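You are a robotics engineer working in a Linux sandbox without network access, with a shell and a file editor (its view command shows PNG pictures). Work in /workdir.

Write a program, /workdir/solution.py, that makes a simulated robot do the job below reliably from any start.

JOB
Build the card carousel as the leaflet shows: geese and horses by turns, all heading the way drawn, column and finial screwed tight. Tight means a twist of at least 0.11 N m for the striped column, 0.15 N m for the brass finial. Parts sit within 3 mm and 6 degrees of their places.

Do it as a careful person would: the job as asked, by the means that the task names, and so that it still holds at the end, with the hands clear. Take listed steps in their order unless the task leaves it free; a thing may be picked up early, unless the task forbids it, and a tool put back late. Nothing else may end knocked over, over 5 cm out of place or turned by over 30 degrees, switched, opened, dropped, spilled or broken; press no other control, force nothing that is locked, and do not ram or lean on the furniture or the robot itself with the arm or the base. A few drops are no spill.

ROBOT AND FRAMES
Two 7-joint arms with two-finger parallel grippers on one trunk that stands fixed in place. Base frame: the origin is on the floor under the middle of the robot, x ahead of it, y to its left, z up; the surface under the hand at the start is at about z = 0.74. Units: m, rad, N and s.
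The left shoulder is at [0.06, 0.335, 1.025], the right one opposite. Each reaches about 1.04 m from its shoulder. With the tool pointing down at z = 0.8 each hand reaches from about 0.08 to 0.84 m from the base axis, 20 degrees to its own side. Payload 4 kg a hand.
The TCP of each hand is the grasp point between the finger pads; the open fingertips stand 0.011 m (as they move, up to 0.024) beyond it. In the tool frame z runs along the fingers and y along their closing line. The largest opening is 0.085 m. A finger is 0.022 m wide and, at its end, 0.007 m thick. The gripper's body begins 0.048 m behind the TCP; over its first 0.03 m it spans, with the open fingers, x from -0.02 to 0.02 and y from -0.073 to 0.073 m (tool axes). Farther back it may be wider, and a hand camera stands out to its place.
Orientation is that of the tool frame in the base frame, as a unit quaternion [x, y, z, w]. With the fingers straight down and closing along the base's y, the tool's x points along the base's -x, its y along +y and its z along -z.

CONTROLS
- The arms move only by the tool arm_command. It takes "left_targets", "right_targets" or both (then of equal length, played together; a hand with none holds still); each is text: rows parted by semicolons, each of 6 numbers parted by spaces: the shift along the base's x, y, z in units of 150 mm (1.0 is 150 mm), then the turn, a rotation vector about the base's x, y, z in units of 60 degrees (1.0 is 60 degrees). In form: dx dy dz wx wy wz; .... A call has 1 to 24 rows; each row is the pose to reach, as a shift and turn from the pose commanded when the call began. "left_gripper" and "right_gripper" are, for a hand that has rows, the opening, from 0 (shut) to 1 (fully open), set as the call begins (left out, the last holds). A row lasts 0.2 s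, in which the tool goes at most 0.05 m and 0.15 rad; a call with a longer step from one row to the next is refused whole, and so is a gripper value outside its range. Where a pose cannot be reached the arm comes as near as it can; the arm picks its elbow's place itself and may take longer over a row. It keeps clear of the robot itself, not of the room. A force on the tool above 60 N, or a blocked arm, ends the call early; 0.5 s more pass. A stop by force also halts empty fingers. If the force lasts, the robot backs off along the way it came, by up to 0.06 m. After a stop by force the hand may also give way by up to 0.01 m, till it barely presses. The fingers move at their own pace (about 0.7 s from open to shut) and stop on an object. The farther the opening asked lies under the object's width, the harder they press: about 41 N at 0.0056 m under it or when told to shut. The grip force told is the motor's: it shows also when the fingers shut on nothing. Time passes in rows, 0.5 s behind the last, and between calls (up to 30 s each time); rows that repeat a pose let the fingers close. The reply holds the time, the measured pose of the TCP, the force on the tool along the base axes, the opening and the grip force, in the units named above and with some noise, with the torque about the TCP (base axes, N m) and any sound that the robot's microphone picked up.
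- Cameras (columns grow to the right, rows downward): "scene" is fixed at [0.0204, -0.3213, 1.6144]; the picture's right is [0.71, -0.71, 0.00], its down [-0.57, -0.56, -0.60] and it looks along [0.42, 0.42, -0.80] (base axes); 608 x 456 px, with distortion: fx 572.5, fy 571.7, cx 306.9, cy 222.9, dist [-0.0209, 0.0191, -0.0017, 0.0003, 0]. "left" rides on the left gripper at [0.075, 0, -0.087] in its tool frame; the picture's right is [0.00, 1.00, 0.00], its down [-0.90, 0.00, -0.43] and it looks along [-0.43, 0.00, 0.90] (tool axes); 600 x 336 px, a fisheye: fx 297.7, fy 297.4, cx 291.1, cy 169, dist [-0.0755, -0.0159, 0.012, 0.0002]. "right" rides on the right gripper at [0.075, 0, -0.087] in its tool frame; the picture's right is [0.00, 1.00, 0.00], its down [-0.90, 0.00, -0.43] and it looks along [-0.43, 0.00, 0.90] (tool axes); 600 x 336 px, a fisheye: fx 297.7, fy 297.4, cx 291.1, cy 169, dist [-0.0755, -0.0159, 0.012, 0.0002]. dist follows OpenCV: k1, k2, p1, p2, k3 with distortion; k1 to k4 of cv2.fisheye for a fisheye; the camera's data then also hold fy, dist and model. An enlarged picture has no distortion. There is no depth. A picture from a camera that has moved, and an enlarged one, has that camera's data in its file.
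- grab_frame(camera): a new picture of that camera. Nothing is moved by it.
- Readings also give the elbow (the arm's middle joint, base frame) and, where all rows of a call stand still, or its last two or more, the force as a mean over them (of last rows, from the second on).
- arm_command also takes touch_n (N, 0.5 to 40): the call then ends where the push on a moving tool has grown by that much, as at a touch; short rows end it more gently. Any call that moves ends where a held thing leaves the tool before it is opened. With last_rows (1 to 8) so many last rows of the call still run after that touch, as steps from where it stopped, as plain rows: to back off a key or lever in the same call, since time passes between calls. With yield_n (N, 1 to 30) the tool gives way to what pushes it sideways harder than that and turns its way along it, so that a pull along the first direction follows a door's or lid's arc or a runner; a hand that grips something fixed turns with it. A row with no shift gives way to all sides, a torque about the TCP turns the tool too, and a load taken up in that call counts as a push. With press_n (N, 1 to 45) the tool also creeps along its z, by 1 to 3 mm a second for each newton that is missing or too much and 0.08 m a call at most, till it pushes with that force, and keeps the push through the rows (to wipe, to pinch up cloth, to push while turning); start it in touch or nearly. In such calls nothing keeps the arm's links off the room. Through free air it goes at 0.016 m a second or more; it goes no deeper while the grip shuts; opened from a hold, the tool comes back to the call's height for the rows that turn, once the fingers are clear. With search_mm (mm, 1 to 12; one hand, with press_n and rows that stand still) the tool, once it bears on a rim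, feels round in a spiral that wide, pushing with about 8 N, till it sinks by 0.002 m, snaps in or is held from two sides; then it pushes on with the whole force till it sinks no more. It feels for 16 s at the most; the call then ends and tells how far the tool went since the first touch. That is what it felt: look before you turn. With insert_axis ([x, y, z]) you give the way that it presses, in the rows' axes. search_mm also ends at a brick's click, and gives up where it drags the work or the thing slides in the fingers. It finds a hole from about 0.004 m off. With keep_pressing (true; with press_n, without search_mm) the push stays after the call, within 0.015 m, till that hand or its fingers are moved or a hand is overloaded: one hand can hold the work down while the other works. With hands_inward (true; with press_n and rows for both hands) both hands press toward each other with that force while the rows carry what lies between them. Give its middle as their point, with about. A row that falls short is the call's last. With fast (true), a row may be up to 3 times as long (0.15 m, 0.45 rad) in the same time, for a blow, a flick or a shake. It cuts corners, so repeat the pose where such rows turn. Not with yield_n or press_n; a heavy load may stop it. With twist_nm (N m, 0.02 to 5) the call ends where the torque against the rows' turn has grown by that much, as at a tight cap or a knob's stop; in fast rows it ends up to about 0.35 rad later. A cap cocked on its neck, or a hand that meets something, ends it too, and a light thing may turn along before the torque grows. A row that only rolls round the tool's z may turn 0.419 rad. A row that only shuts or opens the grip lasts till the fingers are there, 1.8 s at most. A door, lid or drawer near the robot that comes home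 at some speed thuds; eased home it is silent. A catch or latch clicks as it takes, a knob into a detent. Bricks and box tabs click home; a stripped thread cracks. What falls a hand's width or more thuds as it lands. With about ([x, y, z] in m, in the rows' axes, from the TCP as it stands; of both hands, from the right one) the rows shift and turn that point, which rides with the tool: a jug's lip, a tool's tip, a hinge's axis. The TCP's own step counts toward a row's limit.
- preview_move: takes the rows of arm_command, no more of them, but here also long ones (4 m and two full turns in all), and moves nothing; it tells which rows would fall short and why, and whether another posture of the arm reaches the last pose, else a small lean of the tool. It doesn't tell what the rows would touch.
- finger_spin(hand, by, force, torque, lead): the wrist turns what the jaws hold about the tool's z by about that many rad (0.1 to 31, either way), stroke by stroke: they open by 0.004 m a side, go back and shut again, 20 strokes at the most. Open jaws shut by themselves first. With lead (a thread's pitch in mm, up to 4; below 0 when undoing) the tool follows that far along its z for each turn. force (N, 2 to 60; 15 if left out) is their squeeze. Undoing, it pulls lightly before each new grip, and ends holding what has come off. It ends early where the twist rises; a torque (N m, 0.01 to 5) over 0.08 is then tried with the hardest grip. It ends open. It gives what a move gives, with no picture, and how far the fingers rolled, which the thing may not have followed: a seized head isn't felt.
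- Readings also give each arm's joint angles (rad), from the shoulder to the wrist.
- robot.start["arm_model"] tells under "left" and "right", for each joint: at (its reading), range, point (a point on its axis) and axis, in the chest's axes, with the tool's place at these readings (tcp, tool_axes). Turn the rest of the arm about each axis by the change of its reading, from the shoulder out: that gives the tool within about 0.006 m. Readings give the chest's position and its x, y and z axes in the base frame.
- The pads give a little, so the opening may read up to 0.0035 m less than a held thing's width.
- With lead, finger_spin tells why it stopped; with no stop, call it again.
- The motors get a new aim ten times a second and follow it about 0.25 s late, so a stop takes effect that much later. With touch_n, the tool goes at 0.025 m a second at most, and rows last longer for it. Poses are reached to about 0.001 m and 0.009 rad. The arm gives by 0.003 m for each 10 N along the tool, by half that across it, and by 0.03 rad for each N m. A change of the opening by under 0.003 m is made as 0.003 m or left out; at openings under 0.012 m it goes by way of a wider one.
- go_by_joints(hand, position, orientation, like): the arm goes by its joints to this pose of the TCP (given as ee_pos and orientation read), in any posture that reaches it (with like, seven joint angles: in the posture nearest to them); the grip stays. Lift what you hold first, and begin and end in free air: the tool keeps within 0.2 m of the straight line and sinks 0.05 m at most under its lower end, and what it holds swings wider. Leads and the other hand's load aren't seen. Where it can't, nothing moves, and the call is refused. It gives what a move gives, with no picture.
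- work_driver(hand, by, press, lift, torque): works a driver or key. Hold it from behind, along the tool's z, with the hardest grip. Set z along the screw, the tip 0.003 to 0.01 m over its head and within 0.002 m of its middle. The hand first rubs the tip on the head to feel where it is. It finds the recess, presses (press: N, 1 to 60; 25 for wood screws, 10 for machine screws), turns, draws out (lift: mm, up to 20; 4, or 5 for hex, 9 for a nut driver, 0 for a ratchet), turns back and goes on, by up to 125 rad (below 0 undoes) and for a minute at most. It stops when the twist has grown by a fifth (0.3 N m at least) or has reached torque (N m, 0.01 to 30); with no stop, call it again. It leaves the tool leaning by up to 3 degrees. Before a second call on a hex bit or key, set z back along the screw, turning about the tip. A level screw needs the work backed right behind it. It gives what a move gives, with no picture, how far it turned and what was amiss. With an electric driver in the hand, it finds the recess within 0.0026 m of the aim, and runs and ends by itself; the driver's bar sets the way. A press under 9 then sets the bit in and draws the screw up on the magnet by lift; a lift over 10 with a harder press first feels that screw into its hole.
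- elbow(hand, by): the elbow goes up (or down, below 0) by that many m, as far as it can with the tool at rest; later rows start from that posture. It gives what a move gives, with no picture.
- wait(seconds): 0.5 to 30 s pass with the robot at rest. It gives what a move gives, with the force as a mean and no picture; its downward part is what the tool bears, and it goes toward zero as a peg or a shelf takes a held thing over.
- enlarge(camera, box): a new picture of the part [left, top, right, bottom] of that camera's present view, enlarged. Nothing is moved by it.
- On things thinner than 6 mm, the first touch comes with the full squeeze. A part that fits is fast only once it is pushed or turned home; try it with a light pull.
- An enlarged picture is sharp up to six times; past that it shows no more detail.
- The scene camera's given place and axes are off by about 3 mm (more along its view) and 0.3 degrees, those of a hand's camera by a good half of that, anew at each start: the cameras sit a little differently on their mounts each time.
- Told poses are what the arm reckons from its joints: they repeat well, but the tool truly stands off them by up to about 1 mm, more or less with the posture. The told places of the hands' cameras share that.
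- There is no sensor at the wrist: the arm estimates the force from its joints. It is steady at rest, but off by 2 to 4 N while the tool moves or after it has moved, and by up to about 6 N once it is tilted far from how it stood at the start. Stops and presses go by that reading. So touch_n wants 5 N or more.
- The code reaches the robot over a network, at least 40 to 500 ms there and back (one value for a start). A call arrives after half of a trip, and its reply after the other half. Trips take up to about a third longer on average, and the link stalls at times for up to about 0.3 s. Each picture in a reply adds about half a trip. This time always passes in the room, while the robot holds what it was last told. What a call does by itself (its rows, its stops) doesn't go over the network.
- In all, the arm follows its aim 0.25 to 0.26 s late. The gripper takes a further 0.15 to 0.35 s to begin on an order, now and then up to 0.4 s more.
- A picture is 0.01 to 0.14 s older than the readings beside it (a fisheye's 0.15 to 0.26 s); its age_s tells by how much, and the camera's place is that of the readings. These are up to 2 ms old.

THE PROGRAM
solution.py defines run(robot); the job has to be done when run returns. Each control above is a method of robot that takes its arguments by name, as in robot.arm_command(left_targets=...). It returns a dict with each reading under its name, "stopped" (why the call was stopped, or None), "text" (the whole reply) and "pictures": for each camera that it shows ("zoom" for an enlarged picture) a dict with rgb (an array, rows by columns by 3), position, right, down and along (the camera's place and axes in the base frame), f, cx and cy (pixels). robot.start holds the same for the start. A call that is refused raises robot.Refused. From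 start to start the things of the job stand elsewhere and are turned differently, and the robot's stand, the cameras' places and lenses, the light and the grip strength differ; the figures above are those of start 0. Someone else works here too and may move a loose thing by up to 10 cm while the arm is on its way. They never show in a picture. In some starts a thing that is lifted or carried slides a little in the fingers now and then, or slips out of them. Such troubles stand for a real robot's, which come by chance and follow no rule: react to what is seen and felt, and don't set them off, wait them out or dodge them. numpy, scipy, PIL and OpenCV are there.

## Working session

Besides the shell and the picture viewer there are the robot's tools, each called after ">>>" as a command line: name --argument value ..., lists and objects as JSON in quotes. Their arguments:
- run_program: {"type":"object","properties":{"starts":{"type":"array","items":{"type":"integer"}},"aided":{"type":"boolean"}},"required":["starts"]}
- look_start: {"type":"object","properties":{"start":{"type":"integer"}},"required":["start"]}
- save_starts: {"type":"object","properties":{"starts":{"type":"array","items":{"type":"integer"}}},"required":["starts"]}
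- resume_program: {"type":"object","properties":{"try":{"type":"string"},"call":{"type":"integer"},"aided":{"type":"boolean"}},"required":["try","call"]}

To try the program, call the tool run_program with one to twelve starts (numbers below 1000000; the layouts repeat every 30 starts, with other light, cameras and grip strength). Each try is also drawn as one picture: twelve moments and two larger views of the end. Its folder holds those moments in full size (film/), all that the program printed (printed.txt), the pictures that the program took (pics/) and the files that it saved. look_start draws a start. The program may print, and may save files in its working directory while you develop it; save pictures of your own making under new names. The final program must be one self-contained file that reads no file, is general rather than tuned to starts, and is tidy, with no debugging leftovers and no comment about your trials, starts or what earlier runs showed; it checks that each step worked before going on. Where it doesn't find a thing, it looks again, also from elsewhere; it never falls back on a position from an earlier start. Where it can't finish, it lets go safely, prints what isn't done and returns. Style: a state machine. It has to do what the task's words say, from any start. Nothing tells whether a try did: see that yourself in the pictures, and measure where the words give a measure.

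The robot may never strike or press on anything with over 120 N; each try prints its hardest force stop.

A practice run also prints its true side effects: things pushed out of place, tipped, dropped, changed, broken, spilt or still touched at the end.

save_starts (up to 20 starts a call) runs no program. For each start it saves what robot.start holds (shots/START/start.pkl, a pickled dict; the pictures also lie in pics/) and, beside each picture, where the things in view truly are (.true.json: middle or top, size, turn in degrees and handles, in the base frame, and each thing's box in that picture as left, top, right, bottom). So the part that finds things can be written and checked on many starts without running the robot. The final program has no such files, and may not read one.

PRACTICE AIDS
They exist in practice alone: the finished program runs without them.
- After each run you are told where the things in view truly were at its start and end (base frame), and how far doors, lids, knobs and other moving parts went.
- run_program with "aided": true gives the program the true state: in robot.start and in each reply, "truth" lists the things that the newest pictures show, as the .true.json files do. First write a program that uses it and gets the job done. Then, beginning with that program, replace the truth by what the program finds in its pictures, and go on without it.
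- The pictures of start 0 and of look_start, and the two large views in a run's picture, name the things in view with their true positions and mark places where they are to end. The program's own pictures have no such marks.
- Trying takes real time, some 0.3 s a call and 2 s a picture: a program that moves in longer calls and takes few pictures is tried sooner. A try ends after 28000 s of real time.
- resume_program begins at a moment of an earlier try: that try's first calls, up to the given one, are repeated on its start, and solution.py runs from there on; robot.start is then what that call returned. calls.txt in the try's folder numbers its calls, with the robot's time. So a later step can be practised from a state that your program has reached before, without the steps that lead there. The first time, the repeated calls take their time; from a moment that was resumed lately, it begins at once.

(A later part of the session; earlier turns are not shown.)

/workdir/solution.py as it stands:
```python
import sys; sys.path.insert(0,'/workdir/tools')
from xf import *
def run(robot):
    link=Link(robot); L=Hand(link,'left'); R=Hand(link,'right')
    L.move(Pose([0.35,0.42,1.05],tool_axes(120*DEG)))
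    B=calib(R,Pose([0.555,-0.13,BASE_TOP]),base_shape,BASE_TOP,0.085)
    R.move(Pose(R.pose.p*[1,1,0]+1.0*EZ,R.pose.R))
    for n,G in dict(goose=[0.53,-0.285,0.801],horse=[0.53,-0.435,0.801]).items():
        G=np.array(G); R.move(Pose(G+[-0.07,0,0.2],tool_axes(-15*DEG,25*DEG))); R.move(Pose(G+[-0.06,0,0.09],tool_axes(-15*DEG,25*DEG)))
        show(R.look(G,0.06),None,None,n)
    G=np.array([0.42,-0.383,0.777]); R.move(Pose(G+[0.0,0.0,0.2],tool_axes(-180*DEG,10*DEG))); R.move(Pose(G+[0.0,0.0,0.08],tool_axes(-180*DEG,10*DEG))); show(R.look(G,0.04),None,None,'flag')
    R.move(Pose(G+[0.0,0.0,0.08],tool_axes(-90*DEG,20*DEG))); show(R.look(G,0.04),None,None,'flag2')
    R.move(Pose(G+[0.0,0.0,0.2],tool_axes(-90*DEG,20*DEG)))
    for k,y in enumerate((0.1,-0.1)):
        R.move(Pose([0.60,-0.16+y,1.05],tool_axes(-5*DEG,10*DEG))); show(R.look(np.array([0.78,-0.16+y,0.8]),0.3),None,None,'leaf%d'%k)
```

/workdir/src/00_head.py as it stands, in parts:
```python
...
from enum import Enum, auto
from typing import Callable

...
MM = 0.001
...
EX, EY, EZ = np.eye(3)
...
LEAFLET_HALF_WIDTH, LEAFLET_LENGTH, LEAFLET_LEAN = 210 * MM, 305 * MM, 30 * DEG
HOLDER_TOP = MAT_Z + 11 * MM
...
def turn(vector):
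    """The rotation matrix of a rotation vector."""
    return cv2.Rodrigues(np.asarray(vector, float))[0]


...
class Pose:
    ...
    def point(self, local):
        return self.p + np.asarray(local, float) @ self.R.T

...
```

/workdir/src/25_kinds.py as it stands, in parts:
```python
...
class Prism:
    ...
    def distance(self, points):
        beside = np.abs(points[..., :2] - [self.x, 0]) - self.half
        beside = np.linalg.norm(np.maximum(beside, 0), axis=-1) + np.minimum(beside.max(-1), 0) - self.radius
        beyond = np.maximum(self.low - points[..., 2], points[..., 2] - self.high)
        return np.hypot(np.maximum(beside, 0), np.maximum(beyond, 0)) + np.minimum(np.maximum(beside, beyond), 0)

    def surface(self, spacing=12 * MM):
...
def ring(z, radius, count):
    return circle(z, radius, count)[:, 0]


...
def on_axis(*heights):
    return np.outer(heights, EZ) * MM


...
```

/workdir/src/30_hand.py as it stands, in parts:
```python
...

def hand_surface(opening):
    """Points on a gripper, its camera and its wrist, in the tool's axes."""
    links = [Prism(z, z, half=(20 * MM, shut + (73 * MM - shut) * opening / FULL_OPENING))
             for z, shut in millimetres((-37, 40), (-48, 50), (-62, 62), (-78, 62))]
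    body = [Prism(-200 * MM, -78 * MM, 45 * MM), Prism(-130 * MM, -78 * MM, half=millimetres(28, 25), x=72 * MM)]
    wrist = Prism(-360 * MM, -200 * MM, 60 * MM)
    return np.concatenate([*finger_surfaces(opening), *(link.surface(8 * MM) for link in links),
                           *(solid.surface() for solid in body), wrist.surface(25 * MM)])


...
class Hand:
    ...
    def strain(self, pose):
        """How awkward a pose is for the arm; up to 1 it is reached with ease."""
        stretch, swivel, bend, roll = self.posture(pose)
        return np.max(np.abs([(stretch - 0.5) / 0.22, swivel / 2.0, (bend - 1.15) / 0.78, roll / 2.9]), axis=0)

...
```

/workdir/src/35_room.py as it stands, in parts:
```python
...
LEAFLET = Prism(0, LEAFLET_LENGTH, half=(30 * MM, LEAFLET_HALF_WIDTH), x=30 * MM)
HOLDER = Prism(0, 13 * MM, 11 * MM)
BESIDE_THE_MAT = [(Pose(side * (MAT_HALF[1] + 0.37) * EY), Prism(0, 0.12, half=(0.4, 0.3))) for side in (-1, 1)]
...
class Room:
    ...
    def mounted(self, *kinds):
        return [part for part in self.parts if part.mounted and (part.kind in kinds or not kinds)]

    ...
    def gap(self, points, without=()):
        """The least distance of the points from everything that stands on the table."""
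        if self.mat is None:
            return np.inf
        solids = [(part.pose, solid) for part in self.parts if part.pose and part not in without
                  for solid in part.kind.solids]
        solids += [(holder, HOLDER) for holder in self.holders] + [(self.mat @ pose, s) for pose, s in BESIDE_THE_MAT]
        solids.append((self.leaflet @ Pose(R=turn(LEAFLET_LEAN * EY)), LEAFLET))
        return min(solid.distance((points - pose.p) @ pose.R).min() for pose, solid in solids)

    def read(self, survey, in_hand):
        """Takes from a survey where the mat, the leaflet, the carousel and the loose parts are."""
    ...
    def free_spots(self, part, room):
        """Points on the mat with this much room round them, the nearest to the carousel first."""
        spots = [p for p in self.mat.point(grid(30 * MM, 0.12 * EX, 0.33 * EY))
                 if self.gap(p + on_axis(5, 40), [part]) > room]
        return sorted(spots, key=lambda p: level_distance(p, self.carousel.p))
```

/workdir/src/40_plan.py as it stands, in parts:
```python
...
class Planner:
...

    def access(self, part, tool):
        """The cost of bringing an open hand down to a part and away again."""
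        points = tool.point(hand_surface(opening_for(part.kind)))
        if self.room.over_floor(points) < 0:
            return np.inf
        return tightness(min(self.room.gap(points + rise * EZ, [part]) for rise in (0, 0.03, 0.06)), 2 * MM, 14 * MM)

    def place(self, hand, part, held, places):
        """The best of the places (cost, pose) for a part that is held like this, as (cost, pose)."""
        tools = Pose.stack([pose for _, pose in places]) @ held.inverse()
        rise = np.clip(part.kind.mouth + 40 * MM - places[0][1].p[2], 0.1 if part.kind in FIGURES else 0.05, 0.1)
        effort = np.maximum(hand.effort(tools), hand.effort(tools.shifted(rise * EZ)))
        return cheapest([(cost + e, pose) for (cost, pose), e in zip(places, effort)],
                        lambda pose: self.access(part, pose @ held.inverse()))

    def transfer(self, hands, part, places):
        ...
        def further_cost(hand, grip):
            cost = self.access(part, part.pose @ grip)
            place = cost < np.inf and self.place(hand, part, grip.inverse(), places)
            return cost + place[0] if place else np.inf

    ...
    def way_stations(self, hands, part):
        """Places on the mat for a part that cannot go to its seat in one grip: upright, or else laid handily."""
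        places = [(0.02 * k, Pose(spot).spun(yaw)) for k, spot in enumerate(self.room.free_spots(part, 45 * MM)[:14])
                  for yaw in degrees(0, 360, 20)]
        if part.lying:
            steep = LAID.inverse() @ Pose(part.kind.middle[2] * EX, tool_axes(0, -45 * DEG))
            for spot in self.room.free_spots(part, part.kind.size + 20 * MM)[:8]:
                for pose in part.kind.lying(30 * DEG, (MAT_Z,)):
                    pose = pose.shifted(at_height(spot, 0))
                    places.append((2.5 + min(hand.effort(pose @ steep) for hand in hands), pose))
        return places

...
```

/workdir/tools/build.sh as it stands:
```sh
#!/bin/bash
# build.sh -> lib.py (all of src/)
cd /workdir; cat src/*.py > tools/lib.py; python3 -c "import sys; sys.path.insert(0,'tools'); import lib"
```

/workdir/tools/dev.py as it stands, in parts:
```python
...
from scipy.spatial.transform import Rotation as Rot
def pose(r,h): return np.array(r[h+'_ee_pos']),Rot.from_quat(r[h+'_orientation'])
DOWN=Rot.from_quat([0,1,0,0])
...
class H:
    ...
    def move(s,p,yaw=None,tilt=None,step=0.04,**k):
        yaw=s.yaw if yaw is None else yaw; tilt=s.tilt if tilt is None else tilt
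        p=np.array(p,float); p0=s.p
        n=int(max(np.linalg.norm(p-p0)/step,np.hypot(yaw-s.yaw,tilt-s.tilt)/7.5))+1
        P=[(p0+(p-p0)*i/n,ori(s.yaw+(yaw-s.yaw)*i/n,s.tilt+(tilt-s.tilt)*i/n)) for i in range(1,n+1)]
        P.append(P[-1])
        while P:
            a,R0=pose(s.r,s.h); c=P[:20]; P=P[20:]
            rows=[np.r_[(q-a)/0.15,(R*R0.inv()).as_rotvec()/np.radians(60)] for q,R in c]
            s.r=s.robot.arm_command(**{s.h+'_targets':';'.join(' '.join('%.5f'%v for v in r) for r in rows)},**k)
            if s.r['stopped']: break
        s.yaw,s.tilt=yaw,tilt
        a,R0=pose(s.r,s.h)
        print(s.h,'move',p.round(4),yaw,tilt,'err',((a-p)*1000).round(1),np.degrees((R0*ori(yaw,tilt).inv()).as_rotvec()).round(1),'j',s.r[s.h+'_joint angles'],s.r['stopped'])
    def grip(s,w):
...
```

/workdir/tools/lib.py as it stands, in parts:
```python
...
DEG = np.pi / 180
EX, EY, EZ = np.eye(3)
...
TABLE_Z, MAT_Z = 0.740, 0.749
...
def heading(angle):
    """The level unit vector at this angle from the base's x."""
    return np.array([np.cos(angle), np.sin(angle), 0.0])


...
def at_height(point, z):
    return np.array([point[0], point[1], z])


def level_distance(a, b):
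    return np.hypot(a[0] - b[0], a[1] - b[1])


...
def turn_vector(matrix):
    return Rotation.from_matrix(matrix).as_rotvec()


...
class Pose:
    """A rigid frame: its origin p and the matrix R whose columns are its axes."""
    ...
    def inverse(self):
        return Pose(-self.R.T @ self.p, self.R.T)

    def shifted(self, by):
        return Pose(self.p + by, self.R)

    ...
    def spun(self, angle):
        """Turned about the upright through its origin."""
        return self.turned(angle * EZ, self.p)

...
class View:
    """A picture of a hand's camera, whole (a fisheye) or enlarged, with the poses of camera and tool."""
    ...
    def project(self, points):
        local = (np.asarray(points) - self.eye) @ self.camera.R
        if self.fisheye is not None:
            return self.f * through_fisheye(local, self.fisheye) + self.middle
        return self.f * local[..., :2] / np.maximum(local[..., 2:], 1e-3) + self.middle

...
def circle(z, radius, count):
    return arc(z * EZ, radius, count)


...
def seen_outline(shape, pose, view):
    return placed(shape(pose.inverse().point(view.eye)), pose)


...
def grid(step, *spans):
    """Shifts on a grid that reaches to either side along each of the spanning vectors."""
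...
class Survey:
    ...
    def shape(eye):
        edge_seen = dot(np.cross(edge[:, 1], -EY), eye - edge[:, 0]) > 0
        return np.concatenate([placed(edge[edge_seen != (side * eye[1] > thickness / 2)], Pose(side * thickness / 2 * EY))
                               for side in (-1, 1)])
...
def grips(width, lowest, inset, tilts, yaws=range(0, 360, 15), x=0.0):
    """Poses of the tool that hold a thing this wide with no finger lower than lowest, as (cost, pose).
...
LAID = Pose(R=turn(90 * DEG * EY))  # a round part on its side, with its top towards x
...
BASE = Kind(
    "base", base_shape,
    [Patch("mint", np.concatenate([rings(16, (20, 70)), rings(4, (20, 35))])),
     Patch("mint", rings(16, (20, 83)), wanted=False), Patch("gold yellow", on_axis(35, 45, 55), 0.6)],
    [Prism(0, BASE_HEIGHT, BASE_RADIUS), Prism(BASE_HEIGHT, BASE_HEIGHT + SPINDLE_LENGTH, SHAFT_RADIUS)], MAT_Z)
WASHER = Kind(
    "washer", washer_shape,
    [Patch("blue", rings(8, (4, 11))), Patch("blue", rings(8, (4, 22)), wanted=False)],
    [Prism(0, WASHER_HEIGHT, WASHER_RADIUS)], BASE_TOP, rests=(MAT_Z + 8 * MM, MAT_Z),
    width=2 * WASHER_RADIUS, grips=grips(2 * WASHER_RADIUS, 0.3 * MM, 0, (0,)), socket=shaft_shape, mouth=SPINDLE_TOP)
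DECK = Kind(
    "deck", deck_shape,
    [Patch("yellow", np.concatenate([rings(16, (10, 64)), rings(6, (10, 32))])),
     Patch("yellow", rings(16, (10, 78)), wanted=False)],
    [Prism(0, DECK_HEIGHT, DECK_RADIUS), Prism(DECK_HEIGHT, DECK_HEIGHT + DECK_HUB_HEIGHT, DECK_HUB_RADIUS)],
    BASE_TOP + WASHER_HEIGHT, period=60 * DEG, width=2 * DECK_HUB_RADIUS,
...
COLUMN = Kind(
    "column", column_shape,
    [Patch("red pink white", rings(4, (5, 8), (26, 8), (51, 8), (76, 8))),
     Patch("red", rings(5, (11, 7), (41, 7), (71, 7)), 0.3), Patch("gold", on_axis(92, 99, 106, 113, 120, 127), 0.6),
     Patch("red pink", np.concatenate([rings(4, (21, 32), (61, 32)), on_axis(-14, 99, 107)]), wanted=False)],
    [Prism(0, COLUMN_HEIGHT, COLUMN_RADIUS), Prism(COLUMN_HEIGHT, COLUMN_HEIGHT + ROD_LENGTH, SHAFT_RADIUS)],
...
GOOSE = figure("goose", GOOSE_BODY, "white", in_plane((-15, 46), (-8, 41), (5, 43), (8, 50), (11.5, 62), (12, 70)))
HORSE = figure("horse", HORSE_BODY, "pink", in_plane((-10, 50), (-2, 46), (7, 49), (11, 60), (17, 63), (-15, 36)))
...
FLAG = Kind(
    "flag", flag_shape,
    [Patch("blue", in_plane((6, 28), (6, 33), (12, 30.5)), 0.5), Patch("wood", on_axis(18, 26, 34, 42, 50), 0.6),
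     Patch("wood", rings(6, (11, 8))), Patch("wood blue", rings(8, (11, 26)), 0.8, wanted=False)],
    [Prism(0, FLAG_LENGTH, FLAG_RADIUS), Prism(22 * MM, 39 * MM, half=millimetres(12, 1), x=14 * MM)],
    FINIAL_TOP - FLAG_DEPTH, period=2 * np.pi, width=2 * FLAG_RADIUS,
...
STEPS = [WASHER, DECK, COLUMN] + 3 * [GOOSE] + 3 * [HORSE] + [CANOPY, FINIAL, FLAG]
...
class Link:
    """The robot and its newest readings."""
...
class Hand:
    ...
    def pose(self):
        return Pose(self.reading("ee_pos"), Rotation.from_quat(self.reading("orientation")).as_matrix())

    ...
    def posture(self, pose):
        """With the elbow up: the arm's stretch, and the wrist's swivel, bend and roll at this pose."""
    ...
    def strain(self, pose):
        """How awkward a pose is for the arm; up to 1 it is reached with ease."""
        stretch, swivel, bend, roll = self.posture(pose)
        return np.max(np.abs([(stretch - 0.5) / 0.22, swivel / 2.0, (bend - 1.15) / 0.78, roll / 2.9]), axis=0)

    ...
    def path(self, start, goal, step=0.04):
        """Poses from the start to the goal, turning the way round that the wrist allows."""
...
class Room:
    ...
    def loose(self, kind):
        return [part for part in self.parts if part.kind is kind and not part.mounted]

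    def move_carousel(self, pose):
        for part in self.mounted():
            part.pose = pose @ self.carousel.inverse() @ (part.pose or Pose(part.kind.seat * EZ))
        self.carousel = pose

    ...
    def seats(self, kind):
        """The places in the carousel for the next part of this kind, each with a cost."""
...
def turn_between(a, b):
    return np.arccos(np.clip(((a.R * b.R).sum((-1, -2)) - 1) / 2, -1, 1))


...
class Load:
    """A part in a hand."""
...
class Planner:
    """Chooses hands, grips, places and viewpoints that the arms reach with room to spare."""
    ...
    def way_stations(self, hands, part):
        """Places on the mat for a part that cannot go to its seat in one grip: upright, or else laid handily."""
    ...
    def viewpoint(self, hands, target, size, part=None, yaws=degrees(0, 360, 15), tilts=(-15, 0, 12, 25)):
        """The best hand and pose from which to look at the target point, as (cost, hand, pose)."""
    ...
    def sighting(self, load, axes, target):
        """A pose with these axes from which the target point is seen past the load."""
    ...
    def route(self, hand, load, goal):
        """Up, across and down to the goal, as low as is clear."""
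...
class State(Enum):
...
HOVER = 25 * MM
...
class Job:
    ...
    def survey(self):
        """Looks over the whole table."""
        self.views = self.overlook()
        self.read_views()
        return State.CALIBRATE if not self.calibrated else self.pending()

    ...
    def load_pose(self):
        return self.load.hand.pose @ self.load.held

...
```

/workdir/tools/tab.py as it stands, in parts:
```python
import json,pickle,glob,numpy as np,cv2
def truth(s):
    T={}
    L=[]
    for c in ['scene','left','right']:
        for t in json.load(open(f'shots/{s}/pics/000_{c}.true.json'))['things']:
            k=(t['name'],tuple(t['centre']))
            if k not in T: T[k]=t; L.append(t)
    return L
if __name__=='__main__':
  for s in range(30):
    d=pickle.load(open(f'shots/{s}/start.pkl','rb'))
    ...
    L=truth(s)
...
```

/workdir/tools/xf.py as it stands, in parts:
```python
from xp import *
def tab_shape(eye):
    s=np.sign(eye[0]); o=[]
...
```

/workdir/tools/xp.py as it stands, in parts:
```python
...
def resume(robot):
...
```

```bash
cd /workdir && cat > tools/devhook.py <<'E'
# development wrapper: logs, overlays, resume.  solution.py = "import devhook; run=devhook.run"
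import sys,os,pickle,time,glob,io
sys.path.insert(0,'/workdir/tools')
import lib
from lib import *
np.set_printoptions(precision=1,suppress=True,linewidth=200)
KINDS={k.name:k for k in [BASE]+STEPS}
G=dict(n=0,calls=0,job=None,truth={},t0=time.time(),pics=True,stop=None)
def log(*a):
    with open('log.txt','a') as f: print('[%d %.0fs]'%(G['calls'],time.time()-G['t0']),*a,file=f)
class P(pickle.Pickler):
    def persistent_id(s,o):
        if isinstance(o,Kind): return ('kind',o.name)
        if G['job'] is not None and o is G['job'].link.robot: return ('robot',0)
class U(pickle.Unpickler):
    def persistent_load(s,i): return KINDS[i[1]] if i[0]=='kind' else s.robot
def load(path,robot=None):
    u=U(open(path,'rb')); u.robot=robot; return u.load()
def dump(o,path): P(open(path,'wb')).dump(o)
def draw(v,shape,pose,name):
    im=np.nan_to_num(getattr(v,'raw',v.rgb)).astype(float); im[np.isnan(v.rgb[...,0])]*=[.6,.6,1.5]
    im=(255*(im.clip(0,255)/255)**.75).astype(np.uint8)[...,::-1].copy()
    if shape is not None:
        for u in v.project(seen_outline(shape,pose,v)[:,0]): cv2.circle(im,tuple(int(x) for x in np.round(u*8).clip(-1e5,1e5)),9,(255,0,255),-1,cv2.LINE_AA,3)
    cv2.imwrite(name+'.jpg',im,[1,88])
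def install():
    fit0,call0,view0,slide0=lib.fit,Link.call,View.__init__,lib.slide
    def vinit(s,*a): view0(s,*a); s.raw=s.rgb.astype(np.uint8)
    def slide(view,shape,poses,*a,**k):
        p=slide0(view,shape,poses,*a,**k); G.setdefault('first',min(poses,key=lambda q:turn_between(q,p)+np.linalg.norm(q.p-p.p))); return p
    def fit(view,shape,pose,freedom,frame=None):
        p,s=fit0(view,shape,pose,freedom,frame); G['n']+=1; j=G['job']; who=sys._getframe(1).f_code.co_name
        f=G.pop('first',pose)
        kind=STEPS[min(j.step,len(STEPS)-1)].name; name='f%03d_%s_%s'%(G['n'],kind,who)
        log('  ',name,'sup %.2f'%s,'p',p.p*1000,'d',(p.p-f.p)*1000,'loc',(p.p-f.p)@f.R*1000,'rot',turn_vector(p.R@f.R.T)/DEG)
        if G['pics']:
            draw(view,shape,p,name); v=View.__new__(View); v.__dict__.update(view.__dict__); v.nan=np.packbits(np.isnan(v.rgb[...,0])); v.rgb=None; v.raw=cv2.imencode('.png',v.raw)[1]
            pickle.dump((v,f,p),open(name+'.pkl','wb'))
        return p,s
    def call(s,control,**a):
        G['calls']+=1; r=call0(s,control,**a)
        for t in r.get('truth') or []: G['truth'].setdefault(t['name'],[]).append((G['calls'],t))
        side='left' if 'left_targets' in a else 'right' if 'right_targets' in a else None
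        opts={k:v for k,v in a.items() if 'targets' not in k}
        extra=[l for l in r['text'].split('\n') if l and not l.startswith(('t:','left_','right_','chest'))] if side else []
        if side and (opts or r['stopped'] or extra):
            log('     ',side[0],opts,'p',np.array(r[side+'_ee_pos'])*1000,'F',np.array(r[side+'_ft_force']),'Tz %.2f'%r[side+'_ft_torque'][2],'w %.1f g %.0f'%(r[side+'_width']*1000,r[side+'_grasp_force']),(r['stopped'] or '')[:90],[e[:100] for e in extra if not e.startswith('stopped')] or '')
        if control=='grab_frame' and G['job'].load:
            j=G['job']; h=j.load.hand; v=View(r['pictures'][a['camera']],h.mount_error)
            log('      glance foot',((v.tool@j.load.held).p*1000).round(2).tolist(),'bias',(v.tool@j.load.held).p*1000-j.load_pose().p*1000)
        return r
    lib.fit,Link.call,View.__init__,lib.slide=fit,call,vinit,slide
    for st in State:
        if st is State.DONE: continue
        def wrapped(s,f=getattr(Job,st.name.lower()),st=st):
            log('==',st.name,STEPS[min(s.step,len(STEPS)-1)].name,s.step,'t=%.0f'%s.link.readings['t'])
            if G['stop'] and G['stop'](s): return State.DONE
            views=s.__dict__.get('views'); s.views=None if s.calibrated else views; rd=s.link.readings; s.link.readings=None
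            dump(s,'state_%03d.pkl'%G['calls']); s.views=views; s.link.readings=rd
            try: return f(s)
            except Trouble as t: log('!! TROUBLE',t); raise
        setattr(Job,st.name.lower(),wrapped)
    rv=Job.read_views
    def read_views(s):
        if G['pics']: pickle.dump([(h.side,v.raw,{k:x for k,x in v.__dict__.items() if k not in('rgb','raw')}) for h,v in s.views],open('views%d.pkl'%s.surveys,'wb'))
        rv(s); log('   mat',s.room.mat.p*1000,round(s.room.mat.yaw/DEG),'leaflet',s.room.leaflet.p*1000,round(s.room.leaflet.yaw/DEG),'; '.join('%s %s'%(p.kind.name,(p.middle*1000).round() if p.pose else None) for p in s.room.parts if not p.mounted or p.kind is BASE))
    Job.read_views=read_views
    tr=Planner.transfer
    def transfer(s,hands,part,places):
        r=tr(s,hands,part,places)
        if r: t=part.pose@r[2]; log('   plan %.2f'%r[0],r[1].side,'z',t.R[:,2].round(2).tolist(),'x',t.R[:,0].round(2).tolist())
        return r
    Planner.transfer=transfer
install()
def make(robot,state=None):
    G.update(n=0,calls=0,truth={},t0=time.time())
    if state:
        job=load(state,robot); job.link.readings=robot.start; G['calls']=int(state[-7:-4])
    else: job=Job(robot)
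    G['job']=job
    if 't' not in robot.start: job.link.call('wait',seconds=0.5)
    return job
def run(robot,state=None): make(robot,state).run()
def unpack(path):
    v,f,p=pickle.load(open(path,'rb')); v.raw=cv2.imdecode(v.raw,1); v.rgb=v.raw.astype(np.float32)
    v.rgb[np.unpackbits(v.nan)[:v.rgb[...,0].size].reshape(v.rgb.shape[:2])>0]=np.nan; return v,f,p
E
cat > tools/dry.py <<'E'
# planner feasibility on the true layouts
import sys,time,pickle; sys.path.insert(0,'/workdir/tools')
from lib import *
from tab import truth
import glob
def leaflets():
    L={}
    for s in range(30):
        for t in truth(s):
            if 'leaflet' in t['name']: L[s]=t
    for f in glob.glob('runs/01[56]_*/survey.pkl'):
        for o in pickle.load(open(f,'rb')):
            for t in o['truth']:
                if 'leaflet' in t['name']: L[int(f[-13:-11])%30]=t
    return L
LF=leaflets()
class Robot:
    def __init__(s,n): s.start=pickle.load(open(f'shots/{n}/start.pkl','rb'))
def put(job,h,pose):
    r=job.link.readings; r[h.side+'_ee_pos']=pose.p; r[h.side+'_orientation']=Rotation.from_matrix(pose.R).as_quat()
    q=list(r[h.side+'_joint angles']); q[6]=h.sense*h.posture(pose)[3]; r[h.side+'_joint angles']=q
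def setup(n,flip=0):
    job=Job(Robot(n)); room=job.room; T=truth(n); g=lambda w:[t for t in T if t['name'].split()[-1]==w]
    b=g('base')[0]; yaw=(b['yaw']+90)*DEG
    room.mat=Pose(at_height(b['centre'],MAT_Z)-0.055*heading(yaw)).spun(yaw)
    l=LF.get(n,dict(centre=np.array(b['centre'])+[0.28,0,0],yaw=-90)); ly=(l['yaw']+90)*DEG
    room.leaflet=Pose(at_height(l['centre'],TABLE_Z)-0.0975*heading(ly)).spun(ly)
    room.move_carousel(Pose(at_height(b['centre'],0)))
    for kind in dict.fromkeys(STEPS):
        for part,t in zip(room.loose(kind),g(kind.name)):
            part.pose=Pose(at_height(t['centre'],kind.rests[0])).spun(t['yaw']*DEG)
            if kind is FLAG: part.pose=part.pose@Pose(-0.0115*EX)
            if kind is COLUMN and t['tilt']>45: part.pose=Pose(t['centre']).spun(t['yaw']*DEG+flip*np.pi)@LAID@Pose(-kind.middle)
        if len(g(kind.name))<len(room.loose(kind)): print('missing',kind.name)
    room.holders=[Pose(at_height(p.pose.p,MAT_Z)) for p in room.parts if p.pose and p.kind in (WASHER,GOOSE,HORSE,FLAG)]
    for h in job.hands: put(job,h,h.rest)
    return job
if __name__=='__main__':
  rng=np.random.default_rng(0)
  for n in map(int,sys.argv[1:]) if sys.argv[1:] else range(30):
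    job=setup(n,n%2); room,pl=job.room,job.planner; out='%2d'%n; t0=time.time()
    for kind in STEPS:
        c=[p for p in room.loose(kind) if p.pose]
        if not c: continue
        part=min(c,key=lambda p:level_distance(p.pose.p,room.carousel.p)); out+=' |'+kind.name[:3]
        for k in range(4):
            vp=pl.viewpoint(job.hands,part.middle,kind.size,part)
            if not vp: out+=' NOVIEW'
            direct=not part.lying and pl.transfer(job.hands,part,room.seats(kind))
            places=room.seats(kind) if direct else pl.way_stations(job.hands,part)
            plan=direct or pl.transfer(job.hands,part,places)
            if not plan: out+=' NOPLAN'; break
            c,h,grip=plan; put(job,h,part.pose@grip); job.link.readings[h.side+'_width']=kind.width
            place=pl.place(h,part,grip.inverse(),places)[1]; out+=' %s%.1f'%(h.side[0],c)
            if direct:
                ld=Load(h,part,grip.inverse(),None); s=pl.sighting(ld,(place@grip).R,at_height(room.carousel.p,kind.mouth))
                if not s: out+=' NOSIGHT'
                else:
                    put(job,h,s[1]); goal=(place@grip).shifted((kind.mouth-kind.seat+HOVER)*EZ)
                    e=max(h.strain(p) for p in pl.route(h,ld,goal))
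                    if e>1: out+=' HIGH%.2f'%e
            else: out+='^' if place.lean<1 else '_'
            part.pose=place; put(job,h,(place@grip).shifted(0.06*EZ))
            if direct: part.mounted=True; break
        if kind is DECK: room.carousel=room.carousel.spun(rng.uniform(0,1.05))
    print(out,'%.0fs'%(time.time()-t0),flush=True)
E
timeout 560 python3 tools/dry.py 0 3 19 26
```

```text
 0 |was r0.4^ r0.1^ r0.1^ r0.1^ |dec r0.5 |col l1.1^ l0.1 |goo r1.0 |goo r1.1 |goo l1.2 |hor r1.5 |hor l1.3 |hor l1.4 |can l0.3 |fin l0.8 |fla r0.4 56s
 3 |was r0.3^ r0.1^ r0.1^ r0.1^ |dec r0.5 |col r1.7^ l0.1 |goo r1.0 |goo r1.0 |goo l1.2 |hor r1.5 HIGH1.03 |hor r0.9 |hor l1.2 |can l0.3 |fin l0.9 |fla r0.4 50s
19 |was r0.3^ r0.1^ r0.1^ r0.1^ |dec r0.2 |col r1.1 |goo r0.9 |goo r1.2 |goo r0.3^ r0.1^ r0.1^ r0.1^ |hor r1.4 |hor r1.0 |hor r0.2^ r0.1^ r0.1^ r0.1^ |can l0.6 |fin r1.4 |fla r0.3 56s
26 |was r0.3^ r0.2^ r0.2^ r0.2^ |dec r0.3 |col l2.3^ r0.3 |goo r1.0 |goo r1.2 |goo r0.3^ r0.1^ r0.1^ r0.1^ |hor r1.6 |hor r1.2 |hor r0.2^ r0.1^ r0.1^ r0.1^ |can l0.7 |fin r1.7 |fla r0.4 62s
```

```bash
cd /workdir && python3 - <<'E'
def sub(p,*pairs):
    s=open(p).read()
    for a,b in zip(pairs[::2],pairs[1::2]):
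        assert a in s,(p,a); s=s.replace(a,b)
    open(p,'w').write(s)
open('tools/ed.py','w').write('''def sub(p,*pairs):
    p='/workdir/src/'+p if '/' not in p else p
    s=open(p).read()
    for a,b in zip(pairs[::2],pairs[1::2]):
        assert a in s,(p,a); s=s.replace(a,b)
    open(p,'w').write(s)
''')
sub('src/00_head.py','from typing','from functools import lru_cache\nfrom typing')
sub('src/30_hand.py','roll / 2.9]','roll / 3.3]','def hand_surface(opening):','@lru_cache(maxsize=64)\ndef hand_surface(opening):')
sub('src/35_room.py','''        """The least distance of the points from everything that stands on the table."""
        if self.mat is None:
            return np.inf
        solids = [(part.pose, solid) for part in self.parts if part.pose and part not in without
                  for solid in part.kind.solids]
        solids += [(holder, HOLDER) for holder in self.holders] + [(self.mat @ pose, s) for pose, s in BESIDE_THE_MAT]
        solids.append((self.leaflet @ Pose(R=turn(LEAFLET_LEAN * EY)), LEAFLET))
        return min(solid.distance((points - pose.p) @ pose.R).min() for pose, solid in solids)
''','''        """The least distance of the points from everything that stands on the table, up to FAR."""
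        if self.mat is None:
            return FAR
        points = points[points[:, 2] < TABLE_Z + LEAFLET_LENGTH + FAR]
        low, high = points.min(0, initial=np.inf) - FAR, points.max(0, initial=-np.inf) + FAR
        solids = [(self.leaflet @ SHEET, LEAFLET)] + [(self.mat @ pose, solid) for pose, solid in BESIDE_THE_MAT]
        solids += [(holder, HOLDER) for holder in self.holders if HOLDER_TOP > low[2]]
        for part in self.parts:
            if part.pose and part not in without and (np.maximum(low - part.middle, part.middle - high) < part.kind.size).all():
                solids += [(part.pose, solid) for solid in part.kind.solids]
        return min(solid.distance((points - pose.p) @ pose.R).min(initial=FAR) for pose, solid in solids)
''','HOLDER = Prism','SHEET = Pose(R=turn(LEAFLET_LEAN * EY))\nFAR = 50 * MM\nHOLDER = Prism',
'''        spots = [p for p in self.mat.point(grid(30 * MM, 0.12 * EX, 0.33 * EY))
                 if self.gap(p + on_axis(5, 40), [part]) > room]''','''        around = np.concatenate([on_axis(5), ring(5 * MM, room - 20 * MM, 16)])
        spots = [p for p in self.mat.point(grid(30 * MM, 0.12 * EX, 0.33 * EY)) if self.gap(p + around, [part]) > 20 * MM]''')
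sub('src/25_kinds.py','''        beside = np.abs(points[..., :2] - [self.x, 0]) - self.half
        beside = np.linalg.norm(np.maximum(beside, 0), axis=-1) + np.minimum(beside.max(-1), 0) - self.radius
        beyond = np.maximum(self.low - points[..., 2], points[..., 2] - self.high)
        return np.hypot(np.maximum(beside, 0), np.maximum(beyond, 0)) + np.minimum(np.maximum(beside, beyond), 0)
''','''        """How far points lie outside it."""
        x, y, z = points.T
        x, y = np.maximum(np.abs(x - self.x) - self.half[0], 0), np.maximum(np.abs(y) - self.half[1], 0)
        beside = np.maximum(np.sqrt(x * x + y * y) - self.radius, 0)
        beyond = np.maximum(np.maximum(self.low - z, z - self.high), 0)
        return np.sqrt(beside * beside + beyond * beyond)
''')
sub('src/40_plan.py','''    def access(self, part, tool):
        """The cost of bringing an open hand down to a part and away again."""
''','''    def access(self, part, pose, tool):
        """The cost of bringing an open hand down to a part at this pose, and away again."""
        on_axis_of_carousel = level_distance(pose.p, self.room.carousel.p) < 10 * MM
        without = [part] + (self.room.mounted() if on_axis_of_carousel else [])
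''','self.room.gap(points + rise * EZ, [part])','self.room.gap(points + rise * EZ, without)',
'self.access(part, pose @ held.inverse())','self.access(part, pose, pose @ held.inverse())','self.access(part, part.pose @ grip)','self.access(part, part.pose, part.pose @ grip)',
'''        places = [(0.02 * k,''','''        if part.kind.foot:
            return []
        places = [(0.02 * k,''')
E
tools/build.sh; (timeout 570 python3 tools/dry.py $(seq 0 14) > /tmp/d1.txt 2>&1 & timeout 570 python3 tools/dry.py $(seq 15 29) > /tmp/d2.txt 2>&1; wait); cat /tmp/d1.txt /tmp/d2.txt
```

```text
 0 |was r0.3 |dec r0.5 |col l0.8^ r0.1 |goo r1.0 |goo r1.1 |goo l1.2 |hor r1.5 |hor l1.3 |hor l1.4 |can l0.3 |fin l0.1 |fla r0.4 1s
 1 |was r0.5 |dec r0.5 |col l2.0^ l0.2 |goo r1.0 |goo r1.0 |goo l1.9 |hor l1.8 |hor r1.0 |hor r1.1 |can l0.3 |fin l0.2 |fla l0.4 1s
 2 |was r0.6 |dec r0.2 |col l1.2^ r0.3 |goo r1.0 |goo r1.0 |goo r2.6 |hor r1.1 |hor r0.9 |hor l2.1 |can r0.3 |fin l1.1 |fla r0.6 2s
 3 |was r0.3 |dec r0.4 |col r1.7^ l0.1 |goo r1.0 |goo l1.0 |goo r1.1 |hor r1.0 |hor r0.9 |hor l1.3 |can l0.3 |fin l0.2 |fla r0.4 1s
 4 |was r0.7 |dec r0.2 |col l1.3^ l0.2 |goo r0.9 |goo r1.2 |goo r2.4 |hor r0.9 |hor r1.0 |hor l2.3 HIGH1.04 |can r0.3 |fin l1.1 |fla r0.6 2s
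 5 |was r0.3 |dec r0.3 |col l1.3^ r0.2 |goo r0.9 |goo r1.1 |goo l1.9 |hor r1.0 |hor r0.9 |hor l1.6 |can l0.3 |fin l0.6 |fla r0.4 1s
 6 |was r0.4 |dec r0.3 |col l1.1^ l0.2 |goo r1.0 |goo r1.3 |goo r1.5 |hor r1.0 |hor l1.2 |hor l1.2 |can l0.3 |fin l0.5 |fla l0.5 1s
 7 |was r0.4 |dec r0.1 |col r0.2^ r0.1 |goo r0.9 |goo r1.1 |goo NOPLAN |hor r1.0 |hor r0.9 |hor NOPLAN |can r0.4 |fin r0.9 |fla r0.2 1s
 8 |was r0.3 |dec r0.2 |col l4.6_ r0.3^ r0.1 |goo r0.9 |goo r1.3 |goo r1.5 |hor r1.1 |hor l1.1 |hor l1.6 |can l0.4 |fin l0.4 |fla r0.3 1s
 9 |was r0.3 |dec r0.3 |col r0.6^ r0.1 |goo r1.0 |goo l1.1 |goo r1.2 |hor r1.0 |hor r1.0 |hor l1.4 |can l0.3 |fin l0.1 |fla r0.4 1s
10 |was r0.3 |dec r0.3 |col l1.4^ r0.1 |goo r1.0 |goo r1.1 |goo NOPLAN |hor r1.1 |hor r0.9 |hor NOPLAN |can l0.5 |fin r1.0 |fla r0.3 1s
11 |was r0.4 |dec r0.2 |col l3.3_ r0.4^ r0.1 |goo r0.9 |goo r1.0 |goo NOPLAN |hor r1.0 |hor r1.0 |hor l1.7 |can l0.3 |fin l0.3 |fla r0.4 2s
12 |was r0.4 |dec r0.4 |col l1.0^ l0.2 |goo r1.2 |goo r1.2 |goo l1.9 |hor r1.2 |hor r1.0 |hor l2.7 NOSIGHT |can l0.3 |fin l0.3 |fla r0.4 1s
13 |was r0.7 |dec r0.2 |col r0.1 |goo r0.9 |goo r1.0 |goo r2.5 |hor r1.1 |hor r0.9 |hor l2.1 |can r0.3 |fin l0.5 |fla r0.6 1s
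14 |was r0.6 |dec l0.5 |col l0.4 |goo r1.2 |goo l1.8 |goo r1.9 HIGH1.05 |hor r1.4 |hor r1.1 |hor r1.7 |can l0.4 |fin r0.9 |fla r0.4 1s
15 |was r0.3 |dec r0.3 |col l3.3_ l0.3^ l0.1 |goo r0.9 |goo r1.3 |goo r1.5 |hor r1.1 |hor l1.1 |hor l1.2 |can l0.3 |fin r0.6 |fla r0.3 2s
16 |was r0.3 |dec r0.3 |col r0.9^ r0.2 |goo r0.9 |goo r1.0 |goo l2.3 |hor r1.5 HIGH1.02 |hor r1.1 |hor l1.3 |can l0.3 |fin l0.3 |fla r0.4 1s
17 |was r0.6 |dec r0.2 |col r1.4^ l0.2 |goo r1.0 |goo r1.0 |goo r2.5 |hor r1.0 |hor r0.9 |hor l1.5 |can l0.3 |fin l0.2 |fla l0.6 1s
18 |was r0.3 |dec r0.5 |col l0.4^ r0.1 |goo r1.1 |goo r1.0 |goo l1.2 |hor r1.0 |hor l1.4 |hor r1.4 |can l0.3 |fin l0.3 |fla l0.4 1s
19 |was r0.3 |dec r0.3 |col r1.1 |goo r1.0 |goo r1.2 |goo NOPLAN |hor r1.3 |hor r0.9 |hor NOPLAN |can l0.6 |fin r0.6 |fla r0.3 1s
20 |was r0.3 |dec r0.4 |col l1.0^ l0.1 |goo r1.1 |goo l1.1 |goo r1.2 |hor r1.0 |hor r1.0 |hor l1.4 |can l0.2 |fin l0.4 |fla r0.4 1s
21 |was r0.3 |dec r0.2 |col l2.6^ r0.2 |goo r0.9 |goo r1.3 |goo r1.5 |hor r1.1 |hor l1.0 |hor l1.3 |can l0.3 |fin l0.6 |fla r0.4 1s
22 |was r0.4 |dec r0.5 |col l1.2^ l0.0 |goo r1.0 |goo r1.3 |goo r1.4 |hor r1.5 |hor l1.1 |hor l1.2 |can l0.2 |fin l0.1 |fla r0.3 1s
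23 |was r0.3 |dec r0.2 |col r0.2^ r0.0 |goo r0.9 |goo r1.3 |goo r1.5 |hor r1.1 |hor l1.2 |hor l1.3 |can l0.3 |fin l0.3 |fla r0.4 1s
24 |was r0.3 |dec r0.3 |col r1.0^ r0.2 |goo r0.9 |goo r1.0 |goo NOPLAN |hor r1.0 |hor r0.9 |hor l1.9 HIGH1.01 |can l0.3 |fin l0.3 |fla r0.4 1s
25 |was r0.3 |dec r0.2 |col r0.8 |goo r1.0 |goo r1.1 |goo NOPLAN |hor r1.2 |hor r0.9 |hor NOPLAN |can l0.5 |fin r0.9 |fla r0.3 1s
26 |was r0.4 |dec r0.4 |col l2.1^ r0.4 |goo r0.9 |goo r1.2 |goo NOPLAN |hor r1.6 |hor r1.2 |hor NOPLAN |can l0.6 |fin r1.0 |fla r0.3 1s
27 |was r0.3 |dec r0.4 |col l2.5^ l0.1 |goo r1.0 |goo r1.0 |goo l2.0 |hor r1.0 |hor l1.1 |hor l1.1 |can l0.2 |fin l0.1 |fla r0.3 1s
28 |was r0.3 |dec r0.5 |col NOPLAN |goo r0.1 |goo r0.2 |goo r1.0 |hor r0.4 |hor r0.1 |hor r0.8 |can l0.3 |fin l0.4 |fla r0.4 1s
29 |was r0.6 |dec r0.2 |col r0.1 |goo r1.0 |goo l1.3 |goo r1.4 |hor r0.9 |hor r1.1 |hor l1.8 HIGH1.02 |can r0.3 |fin l0.4 |fla l0.6 1s
```

```bash
cd /workdir && cat > /tmp/m.py <<'E'
import sys; sys.path.insert(0,'/workdir/tools')
from dry import *
np.set_printoptions(precision=2,suppress=True,linewidth=200)
for n in (26,7,11,14):
    job=setup(n); room=job.room
    for p in room.parts[:4]: p.mounted=True; p.pose=Pose(at_height(room.carousel.p,p.kind.seat))
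    part=room.loose(GOOSE)[0]
    print(n,room.carousel.p)
    for a in range(0,360,15):
        seat=Pose(at_height(room.carousel.p,GOOSE.seat)+SLOT_CIRCLE*heading(a*DEG)).spun(a*DEG+np.pi/2); o='%3d'%a
        for h in job.hands[::-1]:
            best=[]
            for c,g in GOOSE.grips:
                t=seat@g; s=max(h.strain(t),h.strain(t.shifted(0.1*EZ))); best.append((s,np.array(h.posture(t)),np.array(h.posture(t.shifted(.1*EZ)))[[0,2]],max(h.strain(part.pose@g),h.strain((part.pose@g).shifted(.08*EZ))),np.arccos(-t.R[2,2])/DEG))
            b=min(best,key=lambda r:r[0]); o+='  %s %.2f %s %s pick %.2f tilt %.0f'%(h.side[0],*b)
        if n in(26,11): print(o)
    for c,g in GOOSE.grips[::2]: print('gap',np.arccos(-g.R[2,2])/DEG,[round(room.gap((seat@g).point(hand_surface(w))+r*EZ,[part])*1000,1) for w in(.003,.017) for r in(0,.03,.06)])
E
python3 /tmp/m.py | head -64
```

```text
26 [ 0.62 -0.08  0.  ]
  0  r 0.70 [0.63 0.68 1.12 1.38] [0.65 1.31] pick 0.59 tilt 35  l 0.86 [ 0.67 -0.65  1.08 -1.65] [0.69 1.27] pick 1.98 tilt 35
 15  r 0.90 [0.68 0.62 1.38 1.29] [0.7  1.58] pick 0.59 tilt 35  l 0.65 [ 0.62 -0.69  0.8  -1.79] [0.64 0.99] pick 1.98 tilt 35
 30  r 0.95 [ 0.69 -0.6   1.45 -1.27] [0.71 1.66] pick 0.35 tilt 35  l 0.71 [ 0.6  -0.49  0.65 -2.2 ] [0.63 0.87] pick 1.91 tilt 30
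 45  r 0.75 [ 0.64 -0.67  1.19 -1.35] [0.66 1.37] pick 0.35 tilt 35  l 0.85 [ 0.59 -0.19  0.64 -2.73] [0.62 0.88] pick 1.83 tilt 25
 60  r 0.54 [ 0.59 -0.74  0.94 -1.45] [0.62 1.12] pick 0.35 tilt 35  l 0.93 [0.58 0.03 0.57 3.07] [0.61 0.82] pick 1.83 tilt 25
 75  r 0.58 [ 0.55 -0.83  0.7  -1.55] [0.57 0.88] pick 0.35 tilt 35  l 0.81 [0.57 0.27 0.6  2.57] [0.6  0.85] pick 1.83 tilt 25
 90  r 0.71 [ 0.55 -0.44  0.62 -2.2 ] [0.58 0.86] pick 0.40 tilt 25  l 0.68 [0.56 0.61 0.62 1.97] [0.59 0.84] pick 1.91 tilt 30
105  r 0.84 [ 0.54 -0.17  0.63 -2.72] [0.58 0.88] pick 0.43 tilt 20  l 0.52 [0.57 0.79 0.8  1.52] [0.59 0.98] pick 1.98 tilt 35
120  r 0.95 [0.53 0.01 0.57 3.12] [0.56 0.84] pick 0.43 tilt 20  l 0.59 [0.61 0.71 1.05 1.37] [0.63 1.23] pick 1.98 tilt 35
135  r 0.82 [0.52 0.21 0.58 2.65] [0.56 0.85] pick 0.43 tilt 20  l 0.80 [0.65 0.63 1.31 1.24] [0.68 1.5 ] pick 1.98 tilt 35
150  r 0.71 [0.52 0.35 0.66 2.23] [0.56 0.91] pick 0.43 tilt 20  l 0.83 [ 0.66 -0.62  1.36 -1.22] [0.68 1.55] pick 0.84 tilt 35
165  r 0.57 [0.52 0.58 0.73 1.71] [0.55 0.96] pick 0.40 tilt 25  l 0.63 [ 0.61 -0.7   1.09 -1.34] [0.64 1.27] pick 0.84 tilt 35
180  r 0.42 [0.53 0.79 0.92 1.2 ] [0.56 1.11] pick 0.35 tilt 35  l 0.51 [ 0.57 -0.78  0.84 -1.49] [0.6  1.02] pick 0.84 tilt 35
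195  r 0.46 [0.57 0.67 1.15 1.08] [0.6  1.34] pick 0.35 tilt 35  l 0.64 [ 0.56 -0.62  0.65 -1.91] [0.59 0.86] pick 0.91 tilt 30
210  r 0.51 [ 0.59 -0.64  1.21 -1.06] [0.61 1.4 ] pick 0.59 tilt 35  l 0.79 [ 0.57 -0.31  0.62 -2.5 ] [0.6  0.86] pick 0.99 tilt 25
225  r 0.41 [ 0.54 -0.76  0.98 -1.17] [0.57 1.17] pick 0.59 tilt 35  l 0.91 [ 0.58 -0.08  0.57 -2.99] [0.61 0.82] pick 0.99 tilt 25
240  r 0.51 [ 0.5  -0.9   0.75 -1.28] [0.53 0.93] pick 0.59 tilt 35  l 0.87 [0.59 0.16 0.62 2.8 ] [0.62 0.87] pick 0.99 tilt 25
255  r 0.68 [ 0.52 -0.38  0.68 -2.13] [0.56 0.94] pick 0.51 tilt 20  l 0.73 [0.59 0.47 0.62 2.26] [0.62 0.84] pick 0.91 tilt 30
270  r 0.79 [ 0.52 -0.25  0.6  -2.53] [0.55 0.86] pick 0.51 tilt 20  l 0.62 [0.61 0.7  0.76 1.81] [0.64 0.95] pick 0.84 tilt 35
285  r 0.91 [ 0.52 -0.06  0.57 -3.  ] [0.56 0.83] pick 0.51 tilt 20  l 0.83 [0.66 0.66 1.03 1.67] [0.68 1.22] pick 0.84 tilt 35
300  r 0.87 [0.54 0.13 0.61 2.83] [0.57 0.87] pick 0.51 tilt 20  l 1.04 [0.71 0.62 1.35 1.59] [0.73 1.6 ] pick 0.84 tilt 35
315  r 0.74 [0.54 0.41 0.58 2.29] [0.57 0.82] pick 0.54 tilt 25  l 1.25 [0.75 0.62 1.74 1.57] [0.77 1.85] pick 0.84 tilt 35
330  r 0.60 [0.55 0.65 0.68 1.8 ] [0.58 0.89] pick 0.56 tilt 30  l 1.28 [ 0.76 -0.62  1.76 -1.54] [0.78 1.87] pick 1.98 tilt 35
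345  r 0.50 [0.58 0.77 0.88 1.47] [0.61 1.06] pick 0.59 tilt 35  l 1.07 [ 0.72 -0.62  1.41 -1.58] [0.74 1.74] pick 1.98 tilt 35
gap 29.99999999999999 [np.float64(6.4), np.float64(18.3), np.float64(29.5), np.float64(3.3), np.float64(12.7), np.float64(23.3)]
gap 19.999999999999993 [np.float64(0.0), np.float64(16.0), np.float64(29.3), np.float64(0.0), np.float64(11.9), np.float64(23.2)]
gap 25.000000000000004 [np.float64(1.4), np.float64(17.2), np.float64(29.4), np.float64(1.4), np.float64(12.6), np.float64(23.3)]
gap 35.0 [np.float64(10.1), np.float64(19.2), np.float64(29.5), np.float64(6.5), np.float64(13.1), np.float64(23.3)]
7 [ 0.56 -0.13  0.  ]
gap 29.99999999999999 [np.float64(6.4), np.float64(18.3), np.float64(29.5), np.float64(3.3), np.float64(12.7), np.float64(23.3)]
gap 19.999999999999993 [np.float64(0.0), np.float64(16.0), np.float64(29.3), np.float64(0.0), np.float64(11.9), np.float64(23.2)]
gap 25.000000000000004 [np.float64(1.4), np.float64(17.2), np.float64(29.4), np.float64(1.4), np.float64(12.6), np.float64(23.3)]
gap 35.0 [np.float64(10.1), np.float64(19.2), np.float64(29.5), np.float64(6.5), np.float64(13.1), np.float64(23.3)]
11 [ 0.5  -0.07  0.  ]
  0  r 0.42 [0.51 0.83 0.88 1.18] [0.54 1.06] pick 0.32 tilt 35  l 0.50 [ 0.55 -0.82  0.8  -1.43] [0.57 0.98] pick 1.61 tilt 35
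 15  r 0.39 [0.56 0.71 1.08 1.11] [0.58 1.27] pick 0.32 tilt 35  l 0.65 [ 0.54 -0.51  0.67 -1.99] [0.57 0.9 ] pick 1.45 tilt 25
 30  r 0.56 [0.59 0.38 1.15 1.23] [0.62 1.38] pick 0.27 tilt 20  l 0.78 [ 0.53 -0.26  0.63 -2.48] [0.57 0.89] pick 1.37 tilt 20
 45  r 0.42 [ 0.57 -0.69  1.12 -1.09] [0.59 1.31] pick 0.42 tilt 35  l 0.89 [ 0.51 -0.11  0.54 -2.9 ] [0.55 0.81] pick 1.37 tilt 20
 60  r 0.41 [ 0.52 -0.8   0.92 -1.17] [0.55 1.11] pick 0.42 tilt 35  l 0.89 [0.5  0.11 0.52 2.9 ] [0.53 0.79] pick 1.37 tilt 20
 75  r 0.55 [ 0.5  -0.6   0.72 -1.61] [0.53 0.96] pick 0.50 tilt 25  l 0.77 [0.49 0.3  0.56 2.42] [0.53 0.83] pick 1.37 tilt 20
 90  r 0.68 [ 0.48 -0.42  0.62 -2.05] [0.52 0.88] pick 0.54 tilt 20  l 0.66 [0.5  0.42 0.66 2.03] [0.54 0.92] pick 1.37 tilt 20
105  r 0.84 [ 0.46 -0.34  0.5  -2.39] [0.5  0.78] pick 0.54 tilt 20  l 0.48 [0.48 0.9  0.77 1.19] [0.51 0.96] pick 1.61 tilt 35
120  r 0.83 [0.64 0.04 1.55 0.1 ] [0.67 1.8 ] pick 0.27 tilt 20  l 0.39 [0.52 0.75 0.99 1.09] [0.55 1.19] pick 1.61 tilt 35
135  r 0.78 [ 0.63 -0.04  1.51 -0.1 ] [0.66 1.76] pick 0.27 tilt 20  l 0.44 [0.57 0.48 1.12 1.14] [0.6  1.35] pick 1.45 tilt 25
150  r 0.69 [ 0.61 -0.11  1.44 -0.3 ] [0.64 1.69] pick 0.27 tilt 20  l 0.37 [ 0.54 -0.71  1.07 -1.06] [0.57 1.26] pick 0.66 tilt 35
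165  r 0.58 [ 0.59 -0.19  1.35 -0.49] [0.62 1.6 ] pick 0.27 tilt 20  l 0.42 [ 0.49 -0.85  0.85 -1.16] [0.52 1.04] pick 0.66 tilt 35
180  r 0.44 [ 0.56 -0.26  1.25 -0.68] [0.59 1.49] pick 0.27 tilt 20  l 0.62 [ 0.5  -0.43  0.71 -1.91] [0.54 0.96] pick 0.68 tilt 20
195  r 0.29 [ 0.53 -0.33  1.13 -0.87] [0.56 1.38] pick 0.27 tilt 20  l 0.73 [ 0.49 -0.35  0.59 -2.27] [0.53 0.86] pick 0.68 tilt 20
210  r 0.31 [ 0.51 -0.61  1.16 -0.82] [0.54 1.37] pick 0.32 tilt 35  l 0.85 [ 0.5  -0.18  0.53 -2.73] [0.53 0.8 ] pick 0.68 tilt 20
225  r 0.30 [0.52 0.35 1.1  0.91] [0.56 1.35] pick 0.54 tilt 20  l 0.93 [0.51 0.04 0.53 3.06] [0.54 0.8 ] pick 0.68 tilt 20
240  r 0.41 [0.55 0.28 1.22 0.72] [0.59 1.47] pick 0.54 tilt 20  l 0.82 [0.52 0.22 0.6  2.62] [0.56 0.86] pick 0.68 tilt 20
255  r 0.55 [0.58 0.2  1.33 0.53] [0.61 1.58] pick 0.54 tilt 20  l 0.69 [0.53 0.49 0.61 2.09] [0.56 0.85] pick 0.65 tilt 25
270  r 0.67 [0.61 0.13 1.42 0.34] [0.64 1.67] pick 0.54 tilt 20  l 0.55 [0.53 0.86 0.72 1.46] [0.56 0.9 ] pick 0.66 tilt 35
285  r 0.76 [0.63 0.05 1.49 0.14] [0.66 1.74] pick 0.54 tilt 20  l 0.47 [0.58 0.75 0.95 1.37] [0.6  1.13] pick 0.66 tilt 35
300  r 0.82 [ 0.64 -0.02  1.54 -0.06] [0.67 1.79] pick 0.54 tilt 20  l 0.68 [0.63 0.67 1.18 1.28] [0.65 1.37] pick 0.66 tilt 35
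315  r 0.84 [ 0.65 -0.09  1.55 -0.26] [0.68 1.81] pick 0.54 tilt 20  l 0.88 [0.67 0.44 1.36 1.29] [0.69 1.59] pick 0.65 tilt 25
330  r 0.72 [0.48 0.41 0.59 2.11] [0.51 0.86] pick 0.27 tilt 20  l 0.75 [ 0.64 -0.64  1.27 -1.25] [0.67 1.46] pick 1.61 tilt 35
345  r 0.60 [0.49 0.61 0.69 1.65] [0.52 0.92] pick 0.25 tilt 25  l 0.55 [ 0.59 -0.72  1.03 -1.34] [0.62 1.21] pick 1.61 tilt 35
gap 29.99999999999999 [np.float64(6.4), np.float64(18.3), np.float64(29.5), np.float64(3.3), np.float64(12.7), np.float64(23.3)]
gap 19.999999999999993 [np.float64(0.0), np.float64(16.0), np.float64(29.3), np.float64(0.0), np.float64(11.9), np.float64(23.2)]
gap 25.000000000000004 [np.float64(1.4), np.float64(17.2), np.float64(29.4), np.float64(1.4), np.float64(12.6), np.float64(23.3)]
gap 35.0 [np.float64(10.1), np.float64(19.2), np.float64(29.5), np.float64(6.5), np.float64(13.1), np.float64(23.3)]
14 [0.59 0.02 0.  ]
```

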